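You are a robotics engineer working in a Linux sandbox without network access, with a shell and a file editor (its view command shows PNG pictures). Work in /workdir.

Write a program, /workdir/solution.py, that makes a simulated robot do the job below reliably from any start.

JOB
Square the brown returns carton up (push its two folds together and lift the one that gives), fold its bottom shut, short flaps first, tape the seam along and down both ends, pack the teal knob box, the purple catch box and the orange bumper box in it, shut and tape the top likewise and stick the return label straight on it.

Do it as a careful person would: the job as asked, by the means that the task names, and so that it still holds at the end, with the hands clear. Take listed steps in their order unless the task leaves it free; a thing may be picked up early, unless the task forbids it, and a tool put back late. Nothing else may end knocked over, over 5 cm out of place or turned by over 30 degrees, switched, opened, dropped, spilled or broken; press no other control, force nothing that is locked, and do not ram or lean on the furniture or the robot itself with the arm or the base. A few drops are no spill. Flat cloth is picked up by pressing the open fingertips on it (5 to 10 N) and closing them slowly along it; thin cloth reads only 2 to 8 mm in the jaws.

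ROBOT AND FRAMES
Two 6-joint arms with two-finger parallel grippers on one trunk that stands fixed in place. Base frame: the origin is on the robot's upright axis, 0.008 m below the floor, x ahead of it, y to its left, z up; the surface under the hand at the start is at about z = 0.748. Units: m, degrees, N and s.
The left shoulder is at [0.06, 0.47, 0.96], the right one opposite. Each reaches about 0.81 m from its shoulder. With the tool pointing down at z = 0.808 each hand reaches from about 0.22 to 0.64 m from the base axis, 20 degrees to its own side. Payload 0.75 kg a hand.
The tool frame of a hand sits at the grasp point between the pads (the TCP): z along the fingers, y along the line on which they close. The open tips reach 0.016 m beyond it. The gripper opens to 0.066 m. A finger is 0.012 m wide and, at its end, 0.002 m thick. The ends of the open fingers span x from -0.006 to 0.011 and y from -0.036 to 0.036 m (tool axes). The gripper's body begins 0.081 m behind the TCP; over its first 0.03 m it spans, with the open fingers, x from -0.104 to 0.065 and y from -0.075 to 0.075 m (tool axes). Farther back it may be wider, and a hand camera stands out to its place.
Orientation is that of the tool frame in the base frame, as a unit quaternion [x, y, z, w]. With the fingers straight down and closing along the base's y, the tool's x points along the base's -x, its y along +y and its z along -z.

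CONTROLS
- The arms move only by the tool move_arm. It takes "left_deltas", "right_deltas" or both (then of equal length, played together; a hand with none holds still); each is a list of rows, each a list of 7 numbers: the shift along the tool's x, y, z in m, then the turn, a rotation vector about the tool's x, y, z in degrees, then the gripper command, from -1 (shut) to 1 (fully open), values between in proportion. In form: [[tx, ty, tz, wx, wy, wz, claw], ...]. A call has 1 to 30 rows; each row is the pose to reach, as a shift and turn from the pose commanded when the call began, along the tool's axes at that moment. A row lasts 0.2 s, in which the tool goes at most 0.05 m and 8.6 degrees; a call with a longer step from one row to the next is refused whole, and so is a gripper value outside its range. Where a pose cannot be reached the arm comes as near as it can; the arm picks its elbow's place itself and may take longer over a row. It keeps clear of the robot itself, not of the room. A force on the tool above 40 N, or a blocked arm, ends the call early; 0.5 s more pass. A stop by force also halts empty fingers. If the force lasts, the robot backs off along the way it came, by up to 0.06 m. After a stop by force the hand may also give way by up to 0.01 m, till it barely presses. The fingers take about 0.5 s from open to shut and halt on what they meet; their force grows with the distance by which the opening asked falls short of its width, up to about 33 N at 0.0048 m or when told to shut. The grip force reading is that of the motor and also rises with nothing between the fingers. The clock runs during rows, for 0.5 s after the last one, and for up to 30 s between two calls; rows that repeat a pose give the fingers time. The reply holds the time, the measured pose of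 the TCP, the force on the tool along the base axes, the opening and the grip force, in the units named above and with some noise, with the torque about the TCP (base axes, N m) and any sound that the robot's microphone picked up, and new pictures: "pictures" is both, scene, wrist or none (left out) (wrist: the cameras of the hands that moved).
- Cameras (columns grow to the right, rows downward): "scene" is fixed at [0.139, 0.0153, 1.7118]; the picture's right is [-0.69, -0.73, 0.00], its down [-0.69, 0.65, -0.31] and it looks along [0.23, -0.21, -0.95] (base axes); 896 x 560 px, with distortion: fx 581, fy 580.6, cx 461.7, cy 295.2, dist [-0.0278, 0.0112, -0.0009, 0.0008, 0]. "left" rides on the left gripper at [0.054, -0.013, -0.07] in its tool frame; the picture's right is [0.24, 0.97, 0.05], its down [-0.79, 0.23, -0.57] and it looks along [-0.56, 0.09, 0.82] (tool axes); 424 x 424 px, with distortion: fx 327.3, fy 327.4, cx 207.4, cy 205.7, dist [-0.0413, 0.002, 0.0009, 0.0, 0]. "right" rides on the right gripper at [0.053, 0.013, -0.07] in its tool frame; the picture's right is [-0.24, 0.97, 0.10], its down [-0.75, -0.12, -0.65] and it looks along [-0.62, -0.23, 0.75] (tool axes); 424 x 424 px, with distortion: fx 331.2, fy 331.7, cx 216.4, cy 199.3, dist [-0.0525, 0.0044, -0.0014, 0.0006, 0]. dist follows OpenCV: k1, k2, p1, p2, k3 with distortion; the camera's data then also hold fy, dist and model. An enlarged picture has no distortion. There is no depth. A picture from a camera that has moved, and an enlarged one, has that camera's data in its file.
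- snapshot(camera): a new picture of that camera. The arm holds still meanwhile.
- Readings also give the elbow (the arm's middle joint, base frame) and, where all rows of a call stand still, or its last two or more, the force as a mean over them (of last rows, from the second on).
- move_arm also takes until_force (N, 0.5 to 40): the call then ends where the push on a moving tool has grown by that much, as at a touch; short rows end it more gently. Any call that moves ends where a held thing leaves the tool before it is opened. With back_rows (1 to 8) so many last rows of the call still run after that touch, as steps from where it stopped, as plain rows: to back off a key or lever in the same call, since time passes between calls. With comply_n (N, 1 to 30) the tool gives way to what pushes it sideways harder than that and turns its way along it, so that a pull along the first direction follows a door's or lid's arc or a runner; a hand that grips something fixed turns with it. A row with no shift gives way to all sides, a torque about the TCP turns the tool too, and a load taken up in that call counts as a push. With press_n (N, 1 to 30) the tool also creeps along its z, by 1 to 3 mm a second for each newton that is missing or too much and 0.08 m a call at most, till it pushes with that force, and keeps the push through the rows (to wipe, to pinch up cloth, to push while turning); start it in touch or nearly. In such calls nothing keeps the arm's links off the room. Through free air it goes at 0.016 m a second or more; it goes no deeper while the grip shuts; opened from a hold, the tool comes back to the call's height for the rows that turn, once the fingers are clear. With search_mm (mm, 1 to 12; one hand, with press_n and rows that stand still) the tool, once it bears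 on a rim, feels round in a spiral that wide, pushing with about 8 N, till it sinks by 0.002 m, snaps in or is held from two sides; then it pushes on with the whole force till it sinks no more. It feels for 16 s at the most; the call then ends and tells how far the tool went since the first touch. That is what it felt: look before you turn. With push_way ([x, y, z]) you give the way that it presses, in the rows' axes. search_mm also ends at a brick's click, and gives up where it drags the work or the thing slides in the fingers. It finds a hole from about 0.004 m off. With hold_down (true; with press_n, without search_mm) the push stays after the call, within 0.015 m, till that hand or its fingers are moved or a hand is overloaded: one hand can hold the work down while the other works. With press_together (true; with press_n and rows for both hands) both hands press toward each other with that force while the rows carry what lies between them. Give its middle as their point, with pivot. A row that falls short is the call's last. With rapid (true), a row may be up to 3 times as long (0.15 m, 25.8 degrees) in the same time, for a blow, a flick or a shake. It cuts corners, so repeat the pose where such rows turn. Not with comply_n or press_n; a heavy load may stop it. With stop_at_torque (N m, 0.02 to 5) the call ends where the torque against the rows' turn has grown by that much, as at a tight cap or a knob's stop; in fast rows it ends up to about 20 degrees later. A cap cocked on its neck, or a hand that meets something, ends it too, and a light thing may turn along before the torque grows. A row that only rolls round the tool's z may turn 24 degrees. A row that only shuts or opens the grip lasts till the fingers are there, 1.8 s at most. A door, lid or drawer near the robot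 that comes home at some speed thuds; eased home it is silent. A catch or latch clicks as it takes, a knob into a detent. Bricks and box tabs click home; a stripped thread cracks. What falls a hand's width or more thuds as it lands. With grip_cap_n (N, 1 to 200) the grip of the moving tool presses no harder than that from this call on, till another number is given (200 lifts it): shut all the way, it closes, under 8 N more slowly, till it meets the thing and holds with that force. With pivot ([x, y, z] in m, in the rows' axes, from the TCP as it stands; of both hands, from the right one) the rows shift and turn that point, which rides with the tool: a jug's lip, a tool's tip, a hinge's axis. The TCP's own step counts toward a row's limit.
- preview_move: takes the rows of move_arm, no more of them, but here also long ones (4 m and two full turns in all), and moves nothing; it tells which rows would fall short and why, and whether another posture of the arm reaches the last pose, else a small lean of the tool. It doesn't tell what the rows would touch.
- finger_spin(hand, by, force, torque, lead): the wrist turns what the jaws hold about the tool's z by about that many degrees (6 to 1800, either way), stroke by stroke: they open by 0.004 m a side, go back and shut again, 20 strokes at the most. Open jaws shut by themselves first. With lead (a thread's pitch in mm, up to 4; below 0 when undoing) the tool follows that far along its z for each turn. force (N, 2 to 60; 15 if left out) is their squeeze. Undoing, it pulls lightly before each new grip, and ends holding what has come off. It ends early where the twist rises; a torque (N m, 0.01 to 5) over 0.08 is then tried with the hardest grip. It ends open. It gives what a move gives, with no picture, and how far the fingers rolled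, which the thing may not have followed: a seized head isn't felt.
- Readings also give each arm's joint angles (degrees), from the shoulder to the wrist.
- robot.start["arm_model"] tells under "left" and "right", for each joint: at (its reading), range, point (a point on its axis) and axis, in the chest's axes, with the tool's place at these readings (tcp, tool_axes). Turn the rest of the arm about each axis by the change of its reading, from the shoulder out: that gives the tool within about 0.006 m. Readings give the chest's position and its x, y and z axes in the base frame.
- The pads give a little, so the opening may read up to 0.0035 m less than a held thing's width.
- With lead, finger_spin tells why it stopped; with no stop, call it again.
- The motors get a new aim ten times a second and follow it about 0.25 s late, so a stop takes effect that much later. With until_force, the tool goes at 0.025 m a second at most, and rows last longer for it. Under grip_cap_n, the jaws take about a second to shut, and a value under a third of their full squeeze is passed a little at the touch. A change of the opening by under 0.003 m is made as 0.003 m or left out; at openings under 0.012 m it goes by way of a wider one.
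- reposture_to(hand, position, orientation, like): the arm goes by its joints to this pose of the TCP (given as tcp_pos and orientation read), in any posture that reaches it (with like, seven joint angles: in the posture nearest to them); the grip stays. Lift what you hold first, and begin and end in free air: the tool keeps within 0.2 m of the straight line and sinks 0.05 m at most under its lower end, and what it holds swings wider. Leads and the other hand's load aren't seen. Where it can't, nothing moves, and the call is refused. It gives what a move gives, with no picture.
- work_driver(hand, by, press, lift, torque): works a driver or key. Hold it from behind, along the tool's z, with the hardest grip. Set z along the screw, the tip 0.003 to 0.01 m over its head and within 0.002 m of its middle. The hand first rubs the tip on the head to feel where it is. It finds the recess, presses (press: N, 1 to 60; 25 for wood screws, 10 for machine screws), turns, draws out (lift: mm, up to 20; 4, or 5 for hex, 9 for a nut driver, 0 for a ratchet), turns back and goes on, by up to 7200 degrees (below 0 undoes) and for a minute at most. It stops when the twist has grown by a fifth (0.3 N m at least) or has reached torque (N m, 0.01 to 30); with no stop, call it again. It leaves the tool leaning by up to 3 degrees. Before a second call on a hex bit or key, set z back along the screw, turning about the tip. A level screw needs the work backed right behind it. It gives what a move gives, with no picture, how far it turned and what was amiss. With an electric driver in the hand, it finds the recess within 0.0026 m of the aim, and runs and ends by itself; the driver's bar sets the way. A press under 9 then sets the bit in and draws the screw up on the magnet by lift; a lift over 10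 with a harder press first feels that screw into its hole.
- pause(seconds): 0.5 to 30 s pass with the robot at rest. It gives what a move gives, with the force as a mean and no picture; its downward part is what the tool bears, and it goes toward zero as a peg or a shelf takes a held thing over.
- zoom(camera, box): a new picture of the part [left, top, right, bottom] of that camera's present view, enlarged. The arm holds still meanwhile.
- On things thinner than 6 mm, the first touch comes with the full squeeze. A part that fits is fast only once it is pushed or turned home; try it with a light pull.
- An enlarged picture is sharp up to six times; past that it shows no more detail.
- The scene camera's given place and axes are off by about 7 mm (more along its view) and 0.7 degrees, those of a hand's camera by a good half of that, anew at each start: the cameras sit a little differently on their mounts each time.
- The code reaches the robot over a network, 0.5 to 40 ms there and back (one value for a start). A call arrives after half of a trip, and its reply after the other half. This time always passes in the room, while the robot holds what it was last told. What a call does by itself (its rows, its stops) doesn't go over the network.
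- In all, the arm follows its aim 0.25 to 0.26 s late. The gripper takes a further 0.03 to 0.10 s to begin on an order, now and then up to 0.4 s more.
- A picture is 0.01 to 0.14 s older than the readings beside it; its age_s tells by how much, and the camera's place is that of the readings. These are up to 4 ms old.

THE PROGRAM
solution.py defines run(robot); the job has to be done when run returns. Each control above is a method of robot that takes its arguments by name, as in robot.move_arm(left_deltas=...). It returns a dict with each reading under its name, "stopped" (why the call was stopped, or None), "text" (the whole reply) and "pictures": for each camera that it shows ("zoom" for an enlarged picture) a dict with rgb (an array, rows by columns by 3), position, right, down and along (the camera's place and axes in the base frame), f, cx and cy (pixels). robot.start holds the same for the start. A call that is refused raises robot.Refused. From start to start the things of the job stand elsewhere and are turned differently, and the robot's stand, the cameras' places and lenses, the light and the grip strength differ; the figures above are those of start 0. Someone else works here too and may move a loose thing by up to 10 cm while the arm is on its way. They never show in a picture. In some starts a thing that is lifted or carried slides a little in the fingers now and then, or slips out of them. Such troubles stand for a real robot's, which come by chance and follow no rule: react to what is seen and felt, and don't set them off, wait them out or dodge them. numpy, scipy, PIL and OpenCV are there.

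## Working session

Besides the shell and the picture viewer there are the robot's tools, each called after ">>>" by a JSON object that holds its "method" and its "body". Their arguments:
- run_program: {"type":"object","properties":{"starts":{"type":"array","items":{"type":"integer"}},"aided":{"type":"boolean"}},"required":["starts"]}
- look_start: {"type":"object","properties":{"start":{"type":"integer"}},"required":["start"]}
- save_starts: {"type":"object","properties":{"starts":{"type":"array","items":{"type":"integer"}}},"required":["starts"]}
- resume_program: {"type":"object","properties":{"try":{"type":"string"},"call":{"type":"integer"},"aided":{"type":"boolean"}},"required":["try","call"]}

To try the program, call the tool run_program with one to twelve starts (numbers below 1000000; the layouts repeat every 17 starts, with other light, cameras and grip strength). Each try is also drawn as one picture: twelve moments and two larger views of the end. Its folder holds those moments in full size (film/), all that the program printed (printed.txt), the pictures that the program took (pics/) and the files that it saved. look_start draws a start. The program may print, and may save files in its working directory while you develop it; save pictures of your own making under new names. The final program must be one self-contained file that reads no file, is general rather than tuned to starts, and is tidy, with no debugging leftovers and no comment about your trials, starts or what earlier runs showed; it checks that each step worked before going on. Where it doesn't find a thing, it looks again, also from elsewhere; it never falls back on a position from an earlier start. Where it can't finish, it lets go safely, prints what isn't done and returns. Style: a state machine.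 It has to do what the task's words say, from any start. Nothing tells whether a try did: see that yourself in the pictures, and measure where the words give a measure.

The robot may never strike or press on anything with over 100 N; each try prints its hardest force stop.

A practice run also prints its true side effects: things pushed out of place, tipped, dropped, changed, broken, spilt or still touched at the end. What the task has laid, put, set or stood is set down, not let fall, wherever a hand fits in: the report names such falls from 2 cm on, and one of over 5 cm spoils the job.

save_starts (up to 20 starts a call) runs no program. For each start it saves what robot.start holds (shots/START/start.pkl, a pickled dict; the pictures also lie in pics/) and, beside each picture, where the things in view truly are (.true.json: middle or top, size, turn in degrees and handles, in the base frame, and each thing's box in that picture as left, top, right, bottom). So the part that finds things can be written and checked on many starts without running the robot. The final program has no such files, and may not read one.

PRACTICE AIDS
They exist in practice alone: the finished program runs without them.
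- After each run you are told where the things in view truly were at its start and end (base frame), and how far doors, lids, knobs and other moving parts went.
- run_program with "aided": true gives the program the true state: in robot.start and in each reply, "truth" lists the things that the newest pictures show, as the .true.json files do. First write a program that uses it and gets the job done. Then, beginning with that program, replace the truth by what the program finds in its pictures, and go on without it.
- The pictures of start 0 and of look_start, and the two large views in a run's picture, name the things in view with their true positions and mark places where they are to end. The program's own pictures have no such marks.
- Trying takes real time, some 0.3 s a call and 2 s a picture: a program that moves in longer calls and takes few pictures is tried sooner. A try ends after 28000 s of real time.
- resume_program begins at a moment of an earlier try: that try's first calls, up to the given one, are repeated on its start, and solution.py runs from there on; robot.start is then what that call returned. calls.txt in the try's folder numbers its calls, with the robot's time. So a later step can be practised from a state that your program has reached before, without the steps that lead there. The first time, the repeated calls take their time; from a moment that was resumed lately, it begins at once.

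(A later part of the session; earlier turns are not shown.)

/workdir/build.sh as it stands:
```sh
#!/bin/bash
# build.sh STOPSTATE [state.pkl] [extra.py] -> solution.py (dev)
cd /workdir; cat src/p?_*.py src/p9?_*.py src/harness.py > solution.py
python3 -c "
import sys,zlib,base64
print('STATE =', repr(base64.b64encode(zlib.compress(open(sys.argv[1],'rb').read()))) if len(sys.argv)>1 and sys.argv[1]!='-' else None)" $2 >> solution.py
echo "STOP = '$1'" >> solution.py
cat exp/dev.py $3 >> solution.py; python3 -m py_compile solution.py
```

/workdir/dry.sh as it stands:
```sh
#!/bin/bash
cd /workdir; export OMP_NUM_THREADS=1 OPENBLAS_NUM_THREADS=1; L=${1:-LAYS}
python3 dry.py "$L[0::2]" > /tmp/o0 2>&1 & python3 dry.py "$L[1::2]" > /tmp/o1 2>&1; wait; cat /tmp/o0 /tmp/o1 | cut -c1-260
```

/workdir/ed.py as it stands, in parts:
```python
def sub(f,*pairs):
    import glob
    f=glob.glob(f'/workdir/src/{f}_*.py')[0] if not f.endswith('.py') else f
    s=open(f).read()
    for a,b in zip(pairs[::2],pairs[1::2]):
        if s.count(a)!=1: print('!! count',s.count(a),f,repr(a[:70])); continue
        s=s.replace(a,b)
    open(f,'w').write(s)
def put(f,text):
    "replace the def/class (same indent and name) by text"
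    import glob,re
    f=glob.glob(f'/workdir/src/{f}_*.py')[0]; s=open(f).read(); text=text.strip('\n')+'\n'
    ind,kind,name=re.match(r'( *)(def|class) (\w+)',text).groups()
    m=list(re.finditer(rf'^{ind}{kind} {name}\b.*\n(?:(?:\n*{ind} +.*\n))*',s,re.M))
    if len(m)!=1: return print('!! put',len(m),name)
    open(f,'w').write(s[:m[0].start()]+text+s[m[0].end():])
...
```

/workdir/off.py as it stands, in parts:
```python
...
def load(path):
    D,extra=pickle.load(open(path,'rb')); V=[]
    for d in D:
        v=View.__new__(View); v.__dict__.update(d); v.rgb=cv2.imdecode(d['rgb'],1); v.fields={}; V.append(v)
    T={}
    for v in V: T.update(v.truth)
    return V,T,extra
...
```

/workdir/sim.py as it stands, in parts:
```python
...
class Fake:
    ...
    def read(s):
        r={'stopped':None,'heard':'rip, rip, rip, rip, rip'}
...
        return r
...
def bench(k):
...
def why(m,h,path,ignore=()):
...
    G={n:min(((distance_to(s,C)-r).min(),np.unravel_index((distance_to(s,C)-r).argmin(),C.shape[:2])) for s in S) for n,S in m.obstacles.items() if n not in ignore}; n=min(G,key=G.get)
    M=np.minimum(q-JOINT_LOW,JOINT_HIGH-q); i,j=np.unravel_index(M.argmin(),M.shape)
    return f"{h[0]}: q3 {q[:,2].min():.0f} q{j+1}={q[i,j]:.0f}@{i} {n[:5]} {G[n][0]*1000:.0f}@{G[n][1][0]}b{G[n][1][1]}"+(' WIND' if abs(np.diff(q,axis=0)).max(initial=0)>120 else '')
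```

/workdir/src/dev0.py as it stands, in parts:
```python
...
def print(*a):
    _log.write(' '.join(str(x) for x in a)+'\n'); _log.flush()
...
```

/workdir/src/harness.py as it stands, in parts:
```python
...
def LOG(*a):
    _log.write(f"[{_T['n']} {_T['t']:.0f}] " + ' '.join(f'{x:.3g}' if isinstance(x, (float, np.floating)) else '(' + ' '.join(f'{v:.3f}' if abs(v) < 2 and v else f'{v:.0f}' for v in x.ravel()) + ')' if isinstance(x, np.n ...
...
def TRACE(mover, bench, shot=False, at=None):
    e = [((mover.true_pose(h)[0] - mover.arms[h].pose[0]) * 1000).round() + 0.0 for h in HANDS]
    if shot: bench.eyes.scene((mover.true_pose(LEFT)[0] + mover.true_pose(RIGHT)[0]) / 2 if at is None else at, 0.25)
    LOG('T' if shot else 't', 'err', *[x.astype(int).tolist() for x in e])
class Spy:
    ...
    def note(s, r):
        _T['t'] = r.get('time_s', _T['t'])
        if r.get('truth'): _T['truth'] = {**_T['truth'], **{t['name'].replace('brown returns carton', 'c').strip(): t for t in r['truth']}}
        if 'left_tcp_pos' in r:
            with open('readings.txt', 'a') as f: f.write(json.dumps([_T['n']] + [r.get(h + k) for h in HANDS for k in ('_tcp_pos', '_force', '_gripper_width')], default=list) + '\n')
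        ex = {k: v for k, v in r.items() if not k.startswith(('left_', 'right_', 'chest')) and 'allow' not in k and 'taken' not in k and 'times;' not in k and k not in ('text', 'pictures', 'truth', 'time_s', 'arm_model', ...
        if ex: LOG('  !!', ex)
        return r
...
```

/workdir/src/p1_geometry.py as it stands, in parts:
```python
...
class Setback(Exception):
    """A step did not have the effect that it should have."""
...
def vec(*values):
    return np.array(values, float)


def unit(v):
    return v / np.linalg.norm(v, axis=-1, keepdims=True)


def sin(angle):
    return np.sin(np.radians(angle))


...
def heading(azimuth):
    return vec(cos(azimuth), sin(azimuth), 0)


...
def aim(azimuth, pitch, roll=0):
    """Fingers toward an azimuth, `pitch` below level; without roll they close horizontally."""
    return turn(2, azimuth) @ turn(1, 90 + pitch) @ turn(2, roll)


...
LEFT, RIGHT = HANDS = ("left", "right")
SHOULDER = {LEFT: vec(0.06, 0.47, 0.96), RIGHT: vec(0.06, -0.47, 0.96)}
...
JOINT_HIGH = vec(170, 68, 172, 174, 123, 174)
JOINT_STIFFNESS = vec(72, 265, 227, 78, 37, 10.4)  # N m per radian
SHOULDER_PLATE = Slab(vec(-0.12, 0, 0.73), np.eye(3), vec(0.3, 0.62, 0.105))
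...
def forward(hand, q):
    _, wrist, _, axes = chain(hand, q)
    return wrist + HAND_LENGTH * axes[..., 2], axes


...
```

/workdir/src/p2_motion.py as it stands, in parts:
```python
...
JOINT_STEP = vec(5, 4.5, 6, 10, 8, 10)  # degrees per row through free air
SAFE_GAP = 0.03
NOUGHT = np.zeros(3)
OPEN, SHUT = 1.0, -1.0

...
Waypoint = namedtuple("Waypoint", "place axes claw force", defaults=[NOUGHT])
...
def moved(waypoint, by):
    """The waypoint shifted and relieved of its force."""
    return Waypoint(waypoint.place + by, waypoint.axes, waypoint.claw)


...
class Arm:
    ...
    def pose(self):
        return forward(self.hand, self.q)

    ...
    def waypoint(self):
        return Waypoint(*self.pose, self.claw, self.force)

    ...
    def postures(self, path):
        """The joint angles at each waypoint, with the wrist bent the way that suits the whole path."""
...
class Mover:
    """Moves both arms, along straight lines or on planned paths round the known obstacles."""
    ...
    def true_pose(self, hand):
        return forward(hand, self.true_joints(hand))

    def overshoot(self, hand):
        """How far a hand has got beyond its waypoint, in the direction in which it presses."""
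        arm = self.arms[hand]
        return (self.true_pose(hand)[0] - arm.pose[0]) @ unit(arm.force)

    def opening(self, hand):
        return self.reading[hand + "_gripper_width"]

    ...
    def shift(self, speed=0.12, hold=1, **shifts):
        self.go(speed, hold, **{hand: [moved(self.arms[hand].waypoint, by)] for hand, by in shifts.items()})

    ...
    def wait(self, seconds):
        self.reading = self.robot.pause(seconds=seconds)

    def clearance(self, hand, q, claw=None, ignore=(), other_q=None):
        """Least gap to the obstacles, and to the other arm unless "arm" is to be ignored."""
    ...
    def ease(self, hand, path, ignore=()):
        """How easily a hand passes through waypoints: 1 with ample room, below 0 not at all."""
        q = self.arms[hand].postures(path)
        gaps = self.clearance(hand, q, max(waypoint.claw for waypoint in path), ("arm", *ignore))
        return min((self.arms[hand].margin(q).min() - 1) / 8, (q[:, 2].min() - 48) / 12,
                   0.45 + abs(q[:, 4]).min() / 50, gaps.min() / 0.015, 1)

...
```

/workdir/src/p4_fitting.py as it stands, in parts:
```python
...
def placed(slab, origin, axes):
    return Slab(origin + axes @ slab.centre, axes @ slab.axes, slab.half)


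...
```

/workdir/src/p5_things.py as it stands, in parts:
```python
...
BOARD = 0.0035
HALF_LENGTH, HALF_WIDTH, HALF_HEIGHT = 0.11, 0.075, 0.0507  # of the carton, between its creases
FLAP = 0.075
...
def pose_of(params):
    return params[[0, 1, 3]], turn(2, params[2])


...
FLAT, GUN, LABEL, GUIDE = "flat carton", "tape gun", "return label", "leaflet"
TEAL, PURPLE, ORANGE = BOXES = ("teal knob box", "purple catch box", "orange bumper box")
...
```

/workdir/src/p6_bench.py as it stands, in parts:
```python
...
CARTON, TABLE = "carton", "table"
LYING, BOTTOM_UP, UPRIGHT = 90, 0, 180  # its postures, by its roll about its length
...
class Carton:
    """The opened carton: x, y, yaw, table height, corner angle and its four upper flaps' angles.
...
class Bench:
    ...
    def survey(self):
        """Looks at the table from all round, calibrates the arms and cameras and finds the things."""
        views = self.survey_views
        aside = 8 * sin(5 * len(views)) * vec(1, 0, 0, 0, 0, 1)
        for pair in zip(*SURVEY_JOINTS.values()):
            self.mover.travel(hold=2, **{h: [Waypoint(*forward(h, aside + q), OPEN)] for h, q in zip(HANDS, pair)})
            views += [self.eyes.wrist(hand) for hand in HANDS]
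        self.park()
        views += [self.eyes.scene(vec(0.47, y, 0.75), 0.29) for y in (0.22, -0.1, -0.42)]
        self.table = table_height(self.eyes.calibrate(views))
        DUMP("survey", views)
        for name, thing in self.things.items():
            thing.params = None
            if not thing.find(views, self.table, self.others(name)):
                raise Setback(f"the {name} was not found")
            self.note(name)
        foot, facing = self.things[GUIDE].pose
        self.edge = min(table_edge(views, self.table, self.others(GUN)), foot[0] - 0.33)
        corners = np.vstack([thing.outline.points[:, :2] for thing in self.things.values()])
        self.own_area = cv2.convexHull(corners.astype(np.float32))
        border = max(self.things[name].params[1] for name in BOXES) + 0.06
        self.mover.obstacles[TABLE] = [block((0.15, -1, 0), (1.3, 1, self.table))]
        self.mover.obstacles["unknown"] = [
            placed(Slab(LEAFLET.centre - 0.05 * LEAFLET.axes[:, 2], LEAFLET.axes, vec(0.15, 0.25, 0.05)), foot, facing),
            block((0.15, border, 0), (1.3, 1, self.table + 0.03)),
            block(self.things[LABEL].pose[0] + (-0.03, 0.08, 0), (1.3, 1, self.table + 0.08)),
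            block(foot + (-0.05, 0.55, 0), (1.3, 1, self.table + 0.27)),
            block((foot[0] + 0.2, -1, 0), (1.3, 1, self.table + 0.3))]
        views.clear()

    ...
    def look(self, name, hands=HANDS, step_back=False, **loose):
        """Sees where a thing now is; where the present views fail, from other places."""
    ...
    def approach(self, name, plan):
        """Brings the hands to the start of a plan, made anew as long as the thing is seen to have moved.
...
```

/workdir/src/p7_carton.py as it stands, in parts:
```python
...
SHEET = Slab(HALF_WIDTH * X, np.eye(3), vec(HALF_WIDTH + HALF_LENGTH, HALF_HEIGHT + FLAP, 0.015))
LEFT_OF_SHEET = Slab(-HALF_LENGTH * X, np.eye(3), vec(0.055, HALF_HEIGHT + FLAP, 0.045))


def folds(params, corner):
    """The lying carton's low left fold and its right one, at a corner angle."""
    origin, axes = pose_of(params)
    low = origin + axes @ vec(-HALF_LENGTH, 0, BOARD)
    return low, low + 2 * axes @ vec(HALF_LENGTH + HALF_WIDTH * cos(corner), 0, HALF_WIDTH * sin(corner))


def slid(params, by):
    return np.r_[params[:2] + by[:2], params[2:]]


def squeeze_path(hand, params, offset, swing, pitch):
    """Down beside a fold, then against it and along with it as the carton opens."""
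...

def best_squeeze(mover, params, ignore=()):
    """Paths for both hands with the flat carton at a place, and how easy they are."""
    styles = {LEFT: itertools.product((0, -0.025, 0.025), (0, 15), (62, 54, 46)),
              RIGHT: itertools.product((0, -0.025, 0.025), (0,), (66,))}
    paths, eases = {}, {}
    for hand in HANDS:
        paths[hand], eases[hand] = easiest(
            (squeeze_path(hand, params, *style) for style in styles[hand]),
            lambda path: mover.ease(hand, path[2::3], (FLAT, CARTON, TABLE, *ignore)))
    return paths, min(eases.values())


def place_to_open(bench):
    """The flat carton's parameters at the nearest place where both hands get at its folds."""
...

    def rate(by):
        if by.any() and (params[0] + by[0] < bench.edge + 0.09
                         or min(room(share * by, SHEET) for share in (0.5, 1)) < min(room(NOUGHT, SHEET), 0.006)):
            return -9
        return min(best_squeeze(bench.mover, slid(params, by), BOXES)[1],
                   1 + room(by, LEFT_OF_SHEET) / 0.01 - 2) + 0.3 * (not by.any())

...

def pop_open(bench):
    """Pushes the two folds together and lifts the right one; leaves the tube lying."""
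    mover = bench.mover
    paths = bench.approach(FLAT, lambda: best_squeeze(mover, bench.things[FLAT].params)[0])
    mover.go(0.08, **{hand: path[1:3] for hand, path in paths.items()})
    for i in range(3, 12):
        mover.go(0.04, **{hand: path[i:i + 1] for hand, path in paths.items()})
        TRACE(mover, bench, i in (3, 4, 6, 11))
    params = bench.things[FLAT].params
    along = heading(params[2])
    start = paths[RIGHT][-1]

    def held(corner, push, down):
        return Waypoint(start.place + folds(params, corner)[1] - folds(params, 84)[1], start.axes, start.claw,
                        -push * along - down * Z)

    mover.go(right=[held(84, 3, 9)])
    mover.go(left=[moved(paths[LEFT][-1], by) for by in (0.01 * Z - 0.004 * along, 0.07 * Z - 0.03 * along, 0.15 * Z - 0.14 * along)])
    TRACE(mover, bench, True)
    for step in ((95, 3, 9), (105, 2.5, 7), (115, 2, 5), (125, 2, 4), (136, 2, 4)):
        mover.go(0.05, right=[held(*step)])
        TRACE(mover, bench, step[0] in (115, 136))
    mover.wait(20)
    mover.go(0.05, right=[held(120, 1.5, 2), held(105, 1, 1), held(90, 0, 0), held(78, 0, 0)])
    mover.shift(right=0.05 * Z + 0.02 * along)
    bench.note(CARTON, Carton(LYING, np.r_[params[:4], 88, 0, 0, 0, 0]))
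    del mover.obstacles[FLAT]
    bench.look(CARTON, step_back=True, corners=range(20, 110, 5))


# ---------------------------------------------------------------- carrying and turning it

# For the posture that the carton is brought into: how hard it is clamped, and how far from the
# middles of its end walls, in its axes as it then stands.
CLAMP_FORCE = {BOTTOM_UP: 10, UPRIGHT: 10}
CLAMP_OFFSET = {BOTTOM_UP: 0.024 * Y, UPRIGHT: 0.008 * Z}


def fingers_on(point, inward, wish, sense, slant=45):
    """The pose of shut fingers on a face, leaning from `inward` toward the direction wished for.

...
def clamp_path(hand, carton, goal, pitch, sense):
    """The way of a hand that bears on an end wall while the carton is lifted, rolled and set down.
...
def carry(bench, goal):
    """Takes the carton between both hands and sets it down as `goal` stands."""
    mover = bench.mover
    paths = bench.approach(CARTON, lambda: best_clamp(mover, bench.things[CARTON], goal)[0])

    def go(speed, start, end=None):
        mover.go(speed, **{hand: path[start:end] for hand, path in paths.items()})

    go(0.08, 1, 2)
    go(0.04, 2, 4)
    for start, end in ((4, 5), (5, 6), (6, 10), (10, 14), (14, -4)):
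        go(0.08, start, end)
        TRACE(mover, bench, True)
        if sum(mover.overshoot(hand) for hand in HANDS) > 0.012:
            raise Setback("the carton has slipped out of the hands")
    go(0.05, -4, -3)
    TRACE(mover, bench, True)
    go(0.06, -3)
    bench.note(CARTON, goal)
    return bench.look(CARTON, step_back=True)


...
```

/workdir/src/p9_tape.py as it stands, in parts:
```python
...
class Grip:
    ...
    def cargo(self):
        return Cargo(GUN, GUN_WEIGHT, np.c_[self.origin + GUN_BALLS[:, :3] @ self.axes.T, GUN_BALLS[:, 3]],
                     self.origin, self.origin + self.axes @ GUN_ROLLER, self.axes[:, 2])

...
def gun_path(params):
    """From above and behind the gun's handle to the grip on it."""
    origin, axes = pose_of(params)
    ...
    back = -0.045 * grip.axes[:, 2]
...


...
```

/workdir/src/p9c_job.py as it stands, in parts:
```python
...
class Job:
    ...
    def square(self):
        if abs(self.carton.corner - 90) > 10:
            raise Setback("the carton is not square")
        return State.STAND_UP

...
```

```bash
cd /workdir && cat sim.py dry.py; python3 -c "
import pickle,json,glob
print(pickle.load(open('cache/lay0.pkl','rb')))
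for k in (0,8,11,13,14,16):
    T={}
    for s in range(k,130,17):
        for f in glob.glob(f'shots/{s}/pics/*.true.json'):
            d=json.load(open(f)); d=d if isinstance(d,list) else d.get('things',d.get('truth'))
            for t in d: T[t['name']]=t
    print(k,[(n[:9],T[n].get('centre') or T[n].get('middle'),T[n].get('yaw') or T[n].get('turn')) if n in T else (n,None) for n in ('brown returns carton','red tape gun','return label','carton leaflet')])
"
```

```text
# offline kinematic stand-in: sim.bench(k) gives a Bench for layout k whose looks change nothing
exec(open('/workdir/off.py').read())
def DUMP(*a,**k): pass
def TRACE(*a,**k): pass
def SAVE(*a): pass
class Fake:
    Refused=type('Refused',(Exception,),{})
    def __init__(s):
        s.q={h:vec(-20*MIRROR[h][0],-35,125,0,80,0) for h in HANDS}; s.pose={h:forward(h,s.q[h]) for h in HANDS}; s.pose={h:(p-0.016*R[:,2],R) for h,(p,R) in s.pose.items()}; s.w={h:0.066 for h in HANDS}; s.t=0; s.warn=[]; s.mover=None; s.q3=180
        s.start=dict(s.read(),pictures=pickle.load(open('/workdir/shots/0/start.pkl','rb'))['pictures'])
    def read(s):
        r={'stopped':None,'heard':'rip, rip, rip, rip, rip'}
        for h,(p,R) in s.pose.items(): r.update({h+'_tcp_pos':p,h+'_orientation':Rotation.from_matrix(R).as_quat(),h+'_gripper_width':s.w[h],h+'_joint angles':np.insert(s.q[h]*MIRROR[h],2,0)})
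        return r
    def reposture_to(s,**k): return s.read()
    def pause(s,seconds): s.t+=seconds; return s.read()
    def move_arm(s,**k):
        for h in HANDS:
            p0,R0=s.pose[h]
            for row in k.get(h+'_deltas',[]):
                n=len(k[h+'_deltas']); p,R=p0+R0@row[:3],R0@to_matrix(row[3:6]); pp,RR=s.pose[h]
                if np.linalg.norm(p-pp)>0.05 or angle_between(R,RR)>8.6: s.warn.append(f'ROW {h} {np.linalg.norm(p-pp):.3f} {angle_between(R,RR):.1f}')
                s.pose[h]=p,R; s.w[h]=0.033*(row[6]+1); q=s.q[h]=nearest(inverse(h,p+0.016*R[:,2],R),s.q[h]); s.warn+=['LIMIT']*int(abs(q[3:]).max()>175.3 and 'LIMIT' not in s.warn); s.q3=min(s.q3,q[2])
        s.t+=0.5+0.2*n; g=s.mover.clearance(LEFT,s.mover.arms[LEFT].q,ignore=s.mover.obstacles)
        if g<0.005: s.warn.append(f'ARMS {g:.3f}')
        return s.read()
EDGE={0:.2,1:.28,2:.22,3:.19,4:.196,5:.252,6:.184,7:.308,9:.19,10:.328,12:.256,15:.224}
def bench(k):
    L=pickle.load(open(f'/workdir/cache/lay{k}.pkl','rb')); r=Fake(); m=r.mover=Mover(r)
    for h in HANDS: m.anchor(h)
    b=Bench(m); g=globals(); g['table_height']=lambda P:L[FLAT][3]; g['table_edge']=lambda *a:L.get('edge') or EDGE[k]
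    def find(t,*a):
        if t.params is None: t.params=L[t.name]
        return True
    g['holding']=lambda *a:True; Thing.find=find; Carton.sighted=lambda c,*a,**k:c
    Eyes.wrist=Eyes.scene=Eyes.calibrate=lambda *a:None
    b.survey(); return b
LAYS=[k for k in range(17) if os.path.exists(f'/workdir/cache/lay{k}.pkl')]
def why(m,h,path,ignore=()):
    q=m.arms[h].postures(path); C,r=m.arms[h].balls(q,max(w.claw for w in path))
    G={n:min(((distance_to(s,C)-r).min(),np.unravel_index((distance_to(s,C)-r).argmin(),C.shape[:2])) for s in S) for n,S in m.obstacles.items() if n not in ignore}; n=min(G,key=G.get)
    M=np.minimum(q-JOINT_LOW,JOINT_HIGH-q); i,j=np.unravel_index(M.argmin(),M.shape)
    return f"{h[0]}: q3 {q[:,2].min():.0f} q{j+1}={q[i,j]:.0f}@{i} {n[:5]} {G[n][0]*1000:.0f}@{G[n][1][0]}b{G[n][1][1]}"+(' WIND' if abs(np.diff(q,axis=0)).max(initial=0)>120 else '')
# dry.py k0 step [STOP]: kinematic dry run of the whole job
exec(open('/workdir/sim.py').read())
import traceback
S={}; W={}
def SPOT(*a): S[tuple(a[0])]=a[1]
def LOG(*a):
    if a[0]=='spot': print('    spot',a[1][:3],S[tuple(a[1][:3])])
    elif a[0]=='shift': print('    shift',a[1][:4],a[2][:3],round(a[3],1),a[4][0])
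    elif a[0]=='drag' and a[1].any(): print('   ',*a)
def sighted_grip(b,g): return g
_go=Mover.go
def go(m,speed=0.12,hold=1,**P):
    for h,p in P.items():
        ig=(FLAT,TABLE,CARTON,'unknown')+{'TAKE_GUN':(GUN,),'RETURN_GUN':(GUN,),'TAKE_LABEL':(LABEL,),'PACK':BOXES,'MAKE_ROOM':BOXES}.get(state.name,())
        e=m.ease(h,p,ig)
        if e<W.get(h,(0.25,))[0]: W[h]=(e,why(m,h,p,ig))
    _go(m,speed,hold,**P)
Mover.go=go
for k in (eval(sys.argv[1]) if len(sys.argv)>1 else LAYS):
    b=bench(k); job=Job.__new__(Job); job.__init__(Fake()); job.mover,job.bench=b.mover,b; r=b.mover.robot; state=State.MAKE_ROOM; print('LAYOUT',k); W.clear(); t0=time.time()
    try:
        while state!=State.DONE:
            t=time.time(); new=getattr(job,state.name.lower())()
            r.warn+=[w[1] for w in W.values()]; W.clear()
            if r.warn or time.time()-t>15: print('   ',state.name,r.warn,round(time.time()-t)); r.warn=[]
            state=new
    except Exception as e: print('    FAIL',state.name,r.warn,' < '.join(f.name+':'+str(f.lineno) for f in traceback.extract_tb(e.__traceback__)[:0:-1]),repr(e))
    print('    robot s',round(r.t),'cpu',round(time.time()-t0))
{'flat carton': array([  0.3563598 ,  -0.20202852, -76.04294122,   0.749     ,
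         1.        ]), 'tape gun': array([ 0.53257122, -0.55805106, 19.87779356,  0.749     ,  1.        ]), 'return label': array([  0.53049476,   0.07940996, -18.09665564,   0.749     ,
         1.        ]), 'leaflet': array([ 0.58156156, -0.24999243,  5.54764758,  0.749     ,  1.        ]), 'teal knob box': array([2.76325136e-01, 1.96522970e-02, 2.47802233e+01, 7.49000000e-01,
       9.66587896e-01]), 'purple catch box': array([3.89531741e-01, 6.31581861e-02, 8.44679773e+01, 7.49000000e-01,
       9.71371605e-01]), 'orange bumper box': array([ 0.25655782,  0.12814608, 47.65705447,  0.749     ,  0.97096879])}
0 [('brown ret', [0.357, -0.201, 0.75], -76.0), ('red tape gun', None), ('return la', [0.53, 0.081, 0.823], -108.0), ('carton leaflet', None)]
8 [('brown ret', [0.425, -0.079, 0.751], -82.0), ('red tape gun', None), ('return la', [0.551, 0.173, 0.824], -88.0), ('carton leaflet', None)]
11 [('brown ret', [0.408, -0.138, 0.744], -84.0), ('red tape gun', None), ('return la', [0.521, 0.112, 0.817], -82.0), ('carton leaflet', None)]
13 [('brown ret', [0.429, -0.13, 0.74], -95.0), ('red tape ', [0.494, -0.486, 0.767], 47.0), ('return la', [0.609, 0.075, 0.813], -86.0), ('carton leaflet', None)]
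14 [('brown ret', [0.415, -0.106, 0.744], -89.0), ('red tape gun', None), ('return la', [0.534, 0.127, 0.818], -89.0), ('carton leaflet', None)]
16 [('brown ret', [0.386, -0.131, 0.734], -92.0), ('red tape ', [0.463, -0.461, 0.761], -4.0), ('return la', [0.621, 0.108, 0.807], -99.0), ('carton leaflet', None)]
```

```bash
cd /workdir
python3 - <<'E'
from ed import *
sub('p1','vec(72, 265','vec(70, 265')
put('p7','''def squeeze_path(hand, params, start, offset, swing, pitch):
    """Down beside a fold, then against it and along with it as the carton opens from a corner angle."""
    along, across = heading(params[2]), heading(params[2] + 90)
    reach = np.linalg.norm((folds(params, start)[1] - SHOULDER[RIGHT])[:2])
    path = []
    for corner, force in SQUEEZE:
        corner = max(corner, start)
        low, high = folds(params, corner)
        push = min(force, MOST_LAG * JOINT_STIFFNESS[0] / reach ** 2) * unit(high - low)
        if hand == LEFT:
            place = low + offset * across - (0.002 + BOARD * sin(corner)) * along - 0.0025 * Z
            path.append(Waypoint(place, aim(params[2] + swing, pitch, -90), SHUT, 0.6 * push * (1, 1, 0) - 9 * Z))
        else:
            axes = aim(params[2] + 180 + swing, pitch + corner / 10)
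            path.append(Waypoint(high + offset * across + 0.0005 * Z + 0.003 * axes[:, 0], axes, -0.4, -push))
    beside = moved(path[0], 0.006 * along if hand == RIGHT else 0.002 * Z - 0.005 * along)
    return [moved(beside, 0.1 * Z), moved(beside, 0.03 * Z), beside] + path
''')
sub('p7','''

def folds(params''','''FLAT_CORNER = 2
# Corner angles with the force between the folds; then with the push on the upper fold, along and down.
SQUEEZE = [(2, 0), (2, 16), (8, 16), (18, 14), (30, 11), (45, 8), (60, 6.5), (72, 6), (80, 6)]
OVERFOLD = [(82, 6, 17), (95, 4, 16), (105, 2.5, 12), (115, 2, 9), (125, 2, 7), (136, 2.5, 6)]
EASE_OFF = [(120, 2, 2), (105, 1.5, 1), (90, 0, 0), (78, 0, 0)]


def folds(params''',
'''def best_squeeze(mover, params, ignore=()):''','''def best_squeeze(mover, params, corner, ignore=()):''',
'(62, 54, 46)','(52, 57, 62, 45)',
'''itertools.product((0, -0.025, 0.025), (0, 15),''','''itertools.product((0, -0.02, 0.02), (0, 15),''',
'''RIGHT: itertools.product((0, -0.025, 0.025), (0,), (66,))''','''RIGHT: itertools.product((0, -0.02, 0.02), (0,), (60, 66))''',
'squeeze_path(hand, params, *style)','squeeze_path(hand, params, corner, *style)',
'best_squeeze(bench.mover, slid(params, by), BOXES)[1],','''best_squeeze(bench.mover, slid(params, by), FLAT_CORNER, BOXES)[1], clamp_room(slid(params, by)),''',
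'''    def rate(by):
        if by.any()''','''    def clamp_room(params):
        tube, standing = (Carton(posture, np.r_[params[:4], 90, 0, 0, 0, 0]) for posture in (LYING, BOTTOM_UP))
        return bench.mover.ease(LEFT, clamp_path(LEFT, tube, standing, 12, 1)[:5], (FLAT, *BOXES))

    def rate(by):
        if by.any()''')
sub('p2','SAFE_GAP = 0.03\n','SAFE_GAP = 0.03\nMOST_LAG = 0.045  # a hand that trails its command by much more counts as blocked\n')
put('p7','''def pop_open(bench):
    """Pushes the two folds together and lifts the right one until the carton stands nearly square."""
    mover = bench.mover
    name = CARTON if CARTON in bench.things else FLAT

    def plan():
        params = bench.things[name].params
        return best_squeeze(mover, params, params[4] if name == CARTON else FLAT_CORNER)[0]

    def go(speed, part):
        mover.go(speed, **{hand: path[part] for hand, path in paths.items()})
        TRACE(mover, bench, True)
        return mover.closing_in()

    paths = bench.approach(name, plan)
    go(0.07, slice(1, 4))
    sag = mover.error(RIGHT)[2] * Z
    paths[RIGHT][3:5] = [waypoint._replace(place=waypoint.place - sag) for waypoint in paths[RIGHT][3:5]]
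    squeezed = go(0.04, slice(3, 5))
    if not -0.007 < go(0.04, slice(5, 8)) - squeezed < 0.02 or squeezed > 0.02:
        go(0.06, slice(6, 0, -1))
        raise Setback("the carton has not opened")
    bench.note(CARTON, Carton(LYING, np.r_[bench.things[name].params[:4], 88, 0, 0, 0, 0]))
    mover.obstacles.pop(FLAT, None)
    go(0.05, slice(8, None))


def overfold(bench):
    """With the right fingers in the upper fold, bends the creases on so far that they spring back to square."""
    mover = bench.mover
    carton, start = bench.things[CARTON], mover.arms[RIGHT].waypoint

    def held(corner, push, down):
        by = folds(carton.params, corner)[1] - folds(carton.params, SQUEEZE[-1][0])[1]
        return Waypoint(start.place + by, start.axes, start.claw, -push * carton.along - down * Z)

    mover.go(right=[held(*OVERFOLD[0])])
    mover.go(left=[moved(mover.arms[LEFT].waypoint, up * Z - back * carton.along)
                   for up, back in ((0.01, 0.004), (0.07, 0.03), (0.15, 0.14))])
    TRACE(mover, bench, True)
    for step in OVERFOLD[1:]:
        mover.go(0.05, right=[held(*step)])
        TRACE(mover, bench, step[0] in (105, 136))
    mover.wait(20)
    mover.go(0.05, right=[held(*step) for step in EASE_OFF])
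    mover.shift(right=0.05 * Z + 0.02 * carton.along)
    bench.look(CARTON, step_back=True, corners=range(20, 110, 5))
''')
put('p2','''    def overshoot(self, hand):
        return self.true_pose(hand)[0] - self.arms[hand].pose[0]

    def closing_in(self):
        """How much nearer to each other the hands are than their waypoints."""
        return (self.error(LEFT) - self.error(RIGHT)) @ unit(self.arms[RIGHT].pose[0] - self.arms[LEFT].pose[0])
''')
sub('p2','def overshoot(','def error(')
sub('p7','if sum(mover.overshoot(hand) for hand in HANDS) > 0.012:','if mover.closing_in() > 0.014:')
sub('p9c','''        if abs(self.carton.corner - 90) > 10:''','''        overfold(self.bench)
        if abs(self.carton.corner - 90) > 8:''')
sub('src/harness.py',"LOG('T' if shot else 't', 'err', *[x.astype(int).tolist() for x in e])","LOG('T' if shot else 't', *[str(x.astype(int).tolist()).replace(' ','') for x in e])")
E
./build.sh FOLD_SHORT -; ./dry.sh | grep -v "  spot\|  shift\|robot s"
```

```text
LAYOUT 0
    FAIL OPEN_UP [] pop_open:115 < open_up:57 Setback('the carton has not opened')
LAYOUT 2
    drag [-0.017 -0.047]
    FAIL OPEN_UP [] pop_open:115 < open_up:57 Setback('the carton has not opened')
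LAYOUT 4
    drag [0.064 0.077]
    MAKE_ROOM ['l: q3 55 q2=56@1 retur -1@0b20'] 7
    FAIL OPEN_UP [] pop_open:115 < open_up:57 Setback('the carton has not opened')
LAYOUT 6
    drag [0.   0.07]
    MAKE_ROOM ['r: q3 59 q2=56@1 retur -3@1b7'] 4
    FAIL OPEN_UP [] pop_open:115 < open_up:57 Setback('the carton has not opened')
LAYOUT 9
    drag [0.034 0.094]
    FAIL MAKE_ROOM [] shift_box:88 < clear_boxes:106 < make_room:51 Setback('there is no free spot for the teal knob box')
LAYOUT 12
    FAIL OPEN_UP [] pop_open:115 < open_up:57 Setback('the carton has not opened')
LAYOUT 1
    drag [-0.026 -0.015]
    FAIL OPEN_UP [] pop_open:115 < open_up:57 Setback('the carton has not opened')
LAYOUT 3
    drag [0.043 0.025]
    MAKE_ROOM ['l: q3 69 q2=50@1 retur 1@1b7'] 3
    FAIL OPEN_UP [] pop_open:115 < open_up:57 Setback('the carton has not opened')
LAYOUT 5
    drag [-0.043  0.025]
    FAIL OPEN_UP [] pop_open:115 < open_up:57 Setback('the carton has not opened')
LAYOUT 7
    drag [0.045 0.054]
    FAIL MAKE_ROOM [] shift_box:88 < clear_boxes:106 < make_room:51 Setback('there is no free spot for the purple catch box')
LAYOUT 10
    drag [-0.098  0.017]
    FAIL OPEN_UP [] pop_open:115 < open_up:57 Setback('the carton has not opened')
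LAYOUT 15
    drag [-0.03  -0.005]
    FAIL MAKE_ROOM [] shift_box:88 < clear_boxes:106 < make_room:51 Setback('there is no free spot for the teal knob box')
```

```bash
cd /workdir && cat >> sim.py <<'E'
Mover.closing_in=lambda m:0
def plot(b,extra=(),title=''):
    im=np.full((330,600,3),255,np.uint8); px=lambda p:np.c_[(0.45-np.array(p)[...,1])*500,(0.8-np.array(p)[...,0])*500].astype(np.int32)
    def poly(s,c):
        P=s.centre+np.array(list(itertools.product((-1,1),repeat=3)))*s.half@s.axes.T; cv2.polylines(im,[cv2.convexHull(px(P))],True,c,1,cv2.LINE_AA)
    for n,S in b.mover.obstacles.items():
        for s in S: poly(s,{TEAL:(160,160,0),PURPLE:(200,0,160),ORANGE:(0,130,255),'unknown':(200,200,200),GUN:(0,0,200)}.get(n,(0,0,0)))
    for s in extra: poly(s,(0,180,0))
    cv2.polylines(im,[px(b.own_area[:,0])],True,(255,120,120),1); cv2.polylines(im,[px([(b.edge,-1),(b.edge,1)])],False,(0,80,120),1); cv2.putText(im,title,(5,20),0,0.6,(0,0,0)); return im
E
cat > exp/t.py <<'E'
exec(open('/workdir/sim.py').read())
I=[]
for k in (4,6,7,9,15,3):
    b=bench(k); g=place_to_open(b); I.append(plot(b,[placed(s,*pose_of(g)) for s in (SHEET,LEFT_OF_SHEET)],str(k)))
cv2.imwrite('v/a.jpg',np.vstack([np.hstack(I[:3]),np.hstack(I[3:])]))
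E
export OMP_NUM_THREADS=1 OPENBLAS_NUM_THREADS=1; python3 exp/t.py
```

```text
(no output)
```

View /workdir/v/a.jpg

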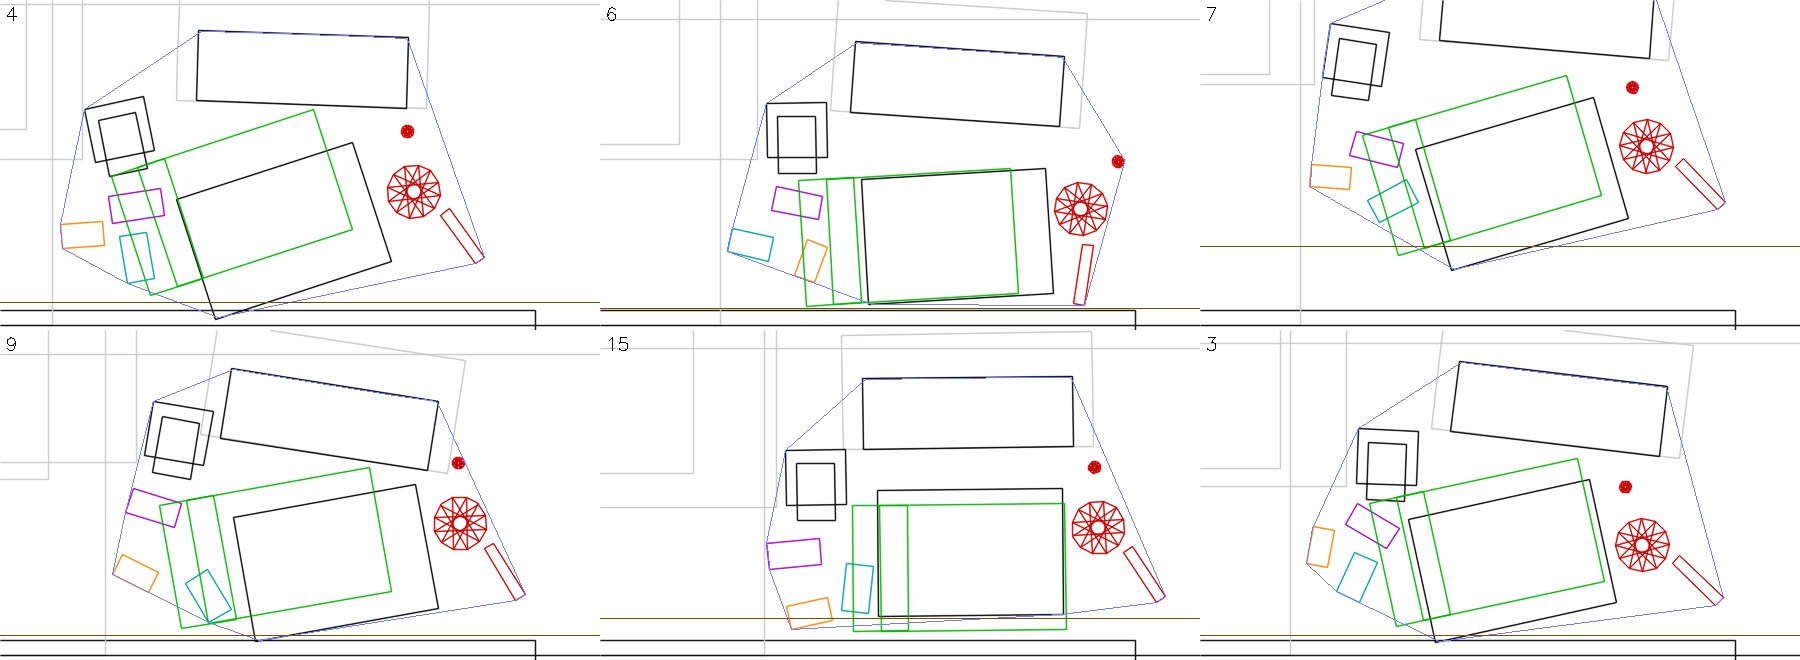

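```bash
cd /workdir && python3 - <<'E'
from ed import *
sub('p7','(0,), (60, 66))','(0,), (62, 70, 78))','pitch + corner / 10)','np.interp(corner, (10, 80), (pitch, 74)))','vec(0.055, HALF_HEIGHT + FLAP, 0.045)','vec(0.046, HALF_HEIGHT + FLAP, 0.045)')
sub('p6','''        self.own_area = cv2.convexHull(corners.astype(np.float32))''','''        self.own_area = cv2.convexHull(np.vstack([corners, corners * (0, 1) + (self.edge, 0)]).astype(np.float32))''')
E
./dry.sh | grep -v "  spot\|robot s"
```

```text
LAYOUT 0
    FAIL RETURN_GUN [] plan:262 < travel:287 < return_gun:120 < return_gun:92 Setback('there is no free path for the right arm')
LAYOUT 2
    drag [-0.017 -0.047]
    FAIL RETURN_GUN [] plan:262 < travel:287 < return_gun:120 < return_gun:92 Setback('there is no free path for the right arm')
LAYOUT 4
    drag [0.064 0.077]
    shift teal [-0.03  0.03  0.  ] 0.8 ('left', (0, 90, 0))
    shift purp [0.015 0.09  0.   ] 0.5 ('left', (0, 90, 0))
    TAPE ['r: q3 46 q3=46@0 shoul 68@5b29'] 0
    FAIL RETURN_GUN [] plan:262 < travel:287 < return_gun:120 < return_gun:92 Setback('there is no free path for the right arm')
LAYOUT 6
    drag [0.017 0.047]
    shift purp [ -0.      0.015 -30.   ] 0.1 ('right', (0, 70, 0))
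    shift oran [-0.     0.015 30.   ] 0.7 ('left', (0, 90, 0))
    MAKE_ROOM ['r: q3 59 q2=56@1 retur -3@1b7'] 4
    FAIL TAKE_GUN [] go:190 < go:17 < take_gun:107 < take_gun:84 Setback("a move is beyond the right arm's reach")
LAYOUT 9
    drag [0.017 0.047]
    shift teal [ -0.     0.06 -30.  ] 1 ('left', (0, 90, 0))
    OPEN_UP ['l: q3 104 q2=36@0 teal  3@3b3'] 0
    TURN_OVER ['l: q3 90 q2=50@0 shoul -19@2b11', 'r: q3 91 q2=44@1 leafl -4@1b8'] 2
    shift teal [ 0.015 -0.015 30.   ] 0.8 ('left', (0, 90, 0))
    shift purp [ -0.045  -0.09  -30.   ] 0.6 ('left', (0, 70, 0))
    shift oran [-0.015 -0.06   0.   ] 0.7 ('left', (0, 90, 0))
    STICK_LABEL ['ARMS -0.009', 'ARMS -0.009', 'l: q3 71 q2=59@1 orang -29@1b18'] 0
LAYOUT 12
    shift teal [-0.     0.015 30.   ] 0.7 ('left', (0, 90, 0))
    shift purp [-0.    0.03 90.  ] 0.8 ('left', (180, 70, 0))
    OPEN_UP ['l: q3 83 q2=47@0 teal  0@3b3'] 0
    SQUARE ['l: q3 84 q2=45@0 teal  4@0b2'] 0
    FAIL RETURN_GUN [] plan:262 < travel:287 < return_gun:120 < return_gun:92 Setback('there is no free path for the right arm')
LAYOUT 1
    shift oran [-0.09  0.06  0.  ] 0.6 ('right', (0, 55, 0))
    FAIL RETURN_GUN [] plan:262 < travel:287 < return_gun:120 < return_gun:92 Setback('there is no free path for the right arm')
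LAYOUT 3
    drag [0.043 0.025]
    shift purp [  0.015   0.03  -30.   ] 0.2 ('left', (0, 70, 0))
    MAKE_ROOM ['l: q3 69 q2=50@1 retur 1@1b7'] 4
    FAIL RETURN_GUN [] plan:262 < travel:287 < return_gun:120 < return_gun:92 Setback('there is no free path for the right arm')
LAYOUT 5
    drag [-0.043  0.025]
    OPEN_UP ['l: q3 48 q2=66@0 teal  -3@0b11'] 0
    shift teal [ 0.075  0.105 60.   ] 0.3 ('left', (0, 70, 0))
    STAND_UP ['l: q3 67 q2=51@1 teal  0@1b4'] 6
    TURN_OVER ['l: q3 100 q6=145@0 shoul 4@0b8'] 1
    shift teal [ -0.09  -0.09 -60.  ] 0.4 ('left', (180, 90, 0))
    shift purp [-0.  0.  0.] -9 None
    FAIL PACK [] shift_box:88 < pack_box:125 < pack:101 Setback('there is no free spot for the purple catch box')
LAYOUT 7
    drag [-0.01   0.028]
    shift teal [-0.03   0.045 60.   ] 0.6 ('left', (0, 90, 0))
    shift purp [ 0.015  0.    30.   ] 0.9 ('left', (180, 70, 0))
    TAPE ['l: q3 49 q3=49@2 shoul 84@0b29'] 0
    shift teal [-0.   -0.03 60.  ] 0.9 ('left', (0, 90, 0))
    shift purp [ -0.105  -0.045 -60.   ] 0.7 ('left', (180, 70, 0))
    shift oran [ -0.045  -0.12  -30.   ] 0.7 ('left', (0, 90, 0))
    STICK_LABEL ['ARMS -0.009', 'ARMS -0.009', 'l: q3 70 q2=60@1 orang -28@1b18'] 0
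LAYOUT 10
    drag [-0.098  0.017]
    shift teal [  0.03    0.045 -30.   ] 0.7 ('left', (0, 90, 0))
    OPEN_UP ['l: q3 66 q2=54@0 teal  1@3b3'] 0
    STAND_UP ['l: q3 47 q2=64@3 shoul 77@3b29'] 1
    TAPE ['l: q3 47 q3=47@1 shoul 85@3b29', 'r: q3 45 q3=45@0 shoul 93@5b41'] 0
    shift teal [ -0.03  -0.03 -90.  ] 0.7 ('left', (180, 90, 0))
    shift purp [ -0.165  -0.015 -60.   ] 0.6 ('left', (180, 70, 0))
    shift oran [ -0.03   -0.075 -90.   ] 0.6 ('left', (0, 90, 0))
    STICK_LABEL ['ARMS -0.009', 'ARMS -0.009', 'l: q3 69 q2=60@1 orang -26@1b18'] 0
LAYOUT 15
    drag [-0.03  -0.005]
    shift teal [0.03 0.03 0.  ] 0.1 ('right', (0, 90, 0))
    OPEN_UP ['l: q3 70 q2=54@2 teal  -5@1b2'] 0
    SQUARE ['l: q3 72 q2=52@0 teal  -5@0b2'] 0
    shift teal [  0.21  -0.27 -90.  ] 0.3 ('right', (0, 55, 0))
    STAND_UP ['r: q3 89 q2=44@1 teal  1@1b4'] 6
    shift teal [ -0.015  -0.03  -30.   ] 0.6 ('right', (180, 55, 0))
    TURN_OVER ['r: q3 94 q2=42@1 teal  1@1b4', 'l: q3 92 q2=46@0 shoul -4@1b15'] 2
    shift teal [-0.  0.  0.] -9 None
    FAIL PACK [] shift_box:88 < pack_box:125 < pack:101 Setback('there is no free spot for the teal knob box')
```

```bash
cd /workdir && cat > exp/t.py <<'E'
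import sys; sys.argv=['',sys.argv[1]]
exec(open('/workdir/dry.py').read())
m=b.mover; arm=m.arms[RIGHT]; down=gun_path(b.things[GUN].params)[-1]._replace(claw=SHUT); P=[moved(down,0.15*Z),down]
g=arm.postures(P)[0]
for q in (arm.q,g): print(q.round(), why(m,RIGHT,[Waypoint(*forward(RIGHT,q),SHUT)]), forward(RIGHT,q)[1]@arm.cargo.upside, m.clearance(RIGHT,q))
E
python3 exp/t.py '[0]'; python3 exp/t.py '[6]' | tail -2
```

```text
LAYOUT 0
    spot [  0.376  -0.186 -40.   ] [1.9, 2.3, 4.2, 0.9, 0.8, 0.4, 0.4]
    FAIL RETURN_GUN [] plan:262 < travel:287 < return_gun:120 < return_gun:92 Setback('there is no free path for the right arm')
    robot s 296 cpu 7
[ 100.   37.   61.  -57.  103. -147.] r: q3 61 q3=61@0 carto 17@0b29 [-0.643 -0.766  0.   ] 0.01700000000000032
[-29.   6. 116.  42.  41. -77.] r: q3 116 q3=116@0 unkno 43@0b27 [0.456 0.165 0.875] 0.04347687506966862
[-22. -43. 171.  24.  19. -34.] r: q3 171 q3=171@0 shoul 53@0b15 [0. 0. 0.] -0.007570992182254106
[ -19.  -44.  162. -168.  -28.  161.] r: q3 162 q3=162@0 shoul 96@0b15 [0. 0. 0.] 0.035906699965351695
```

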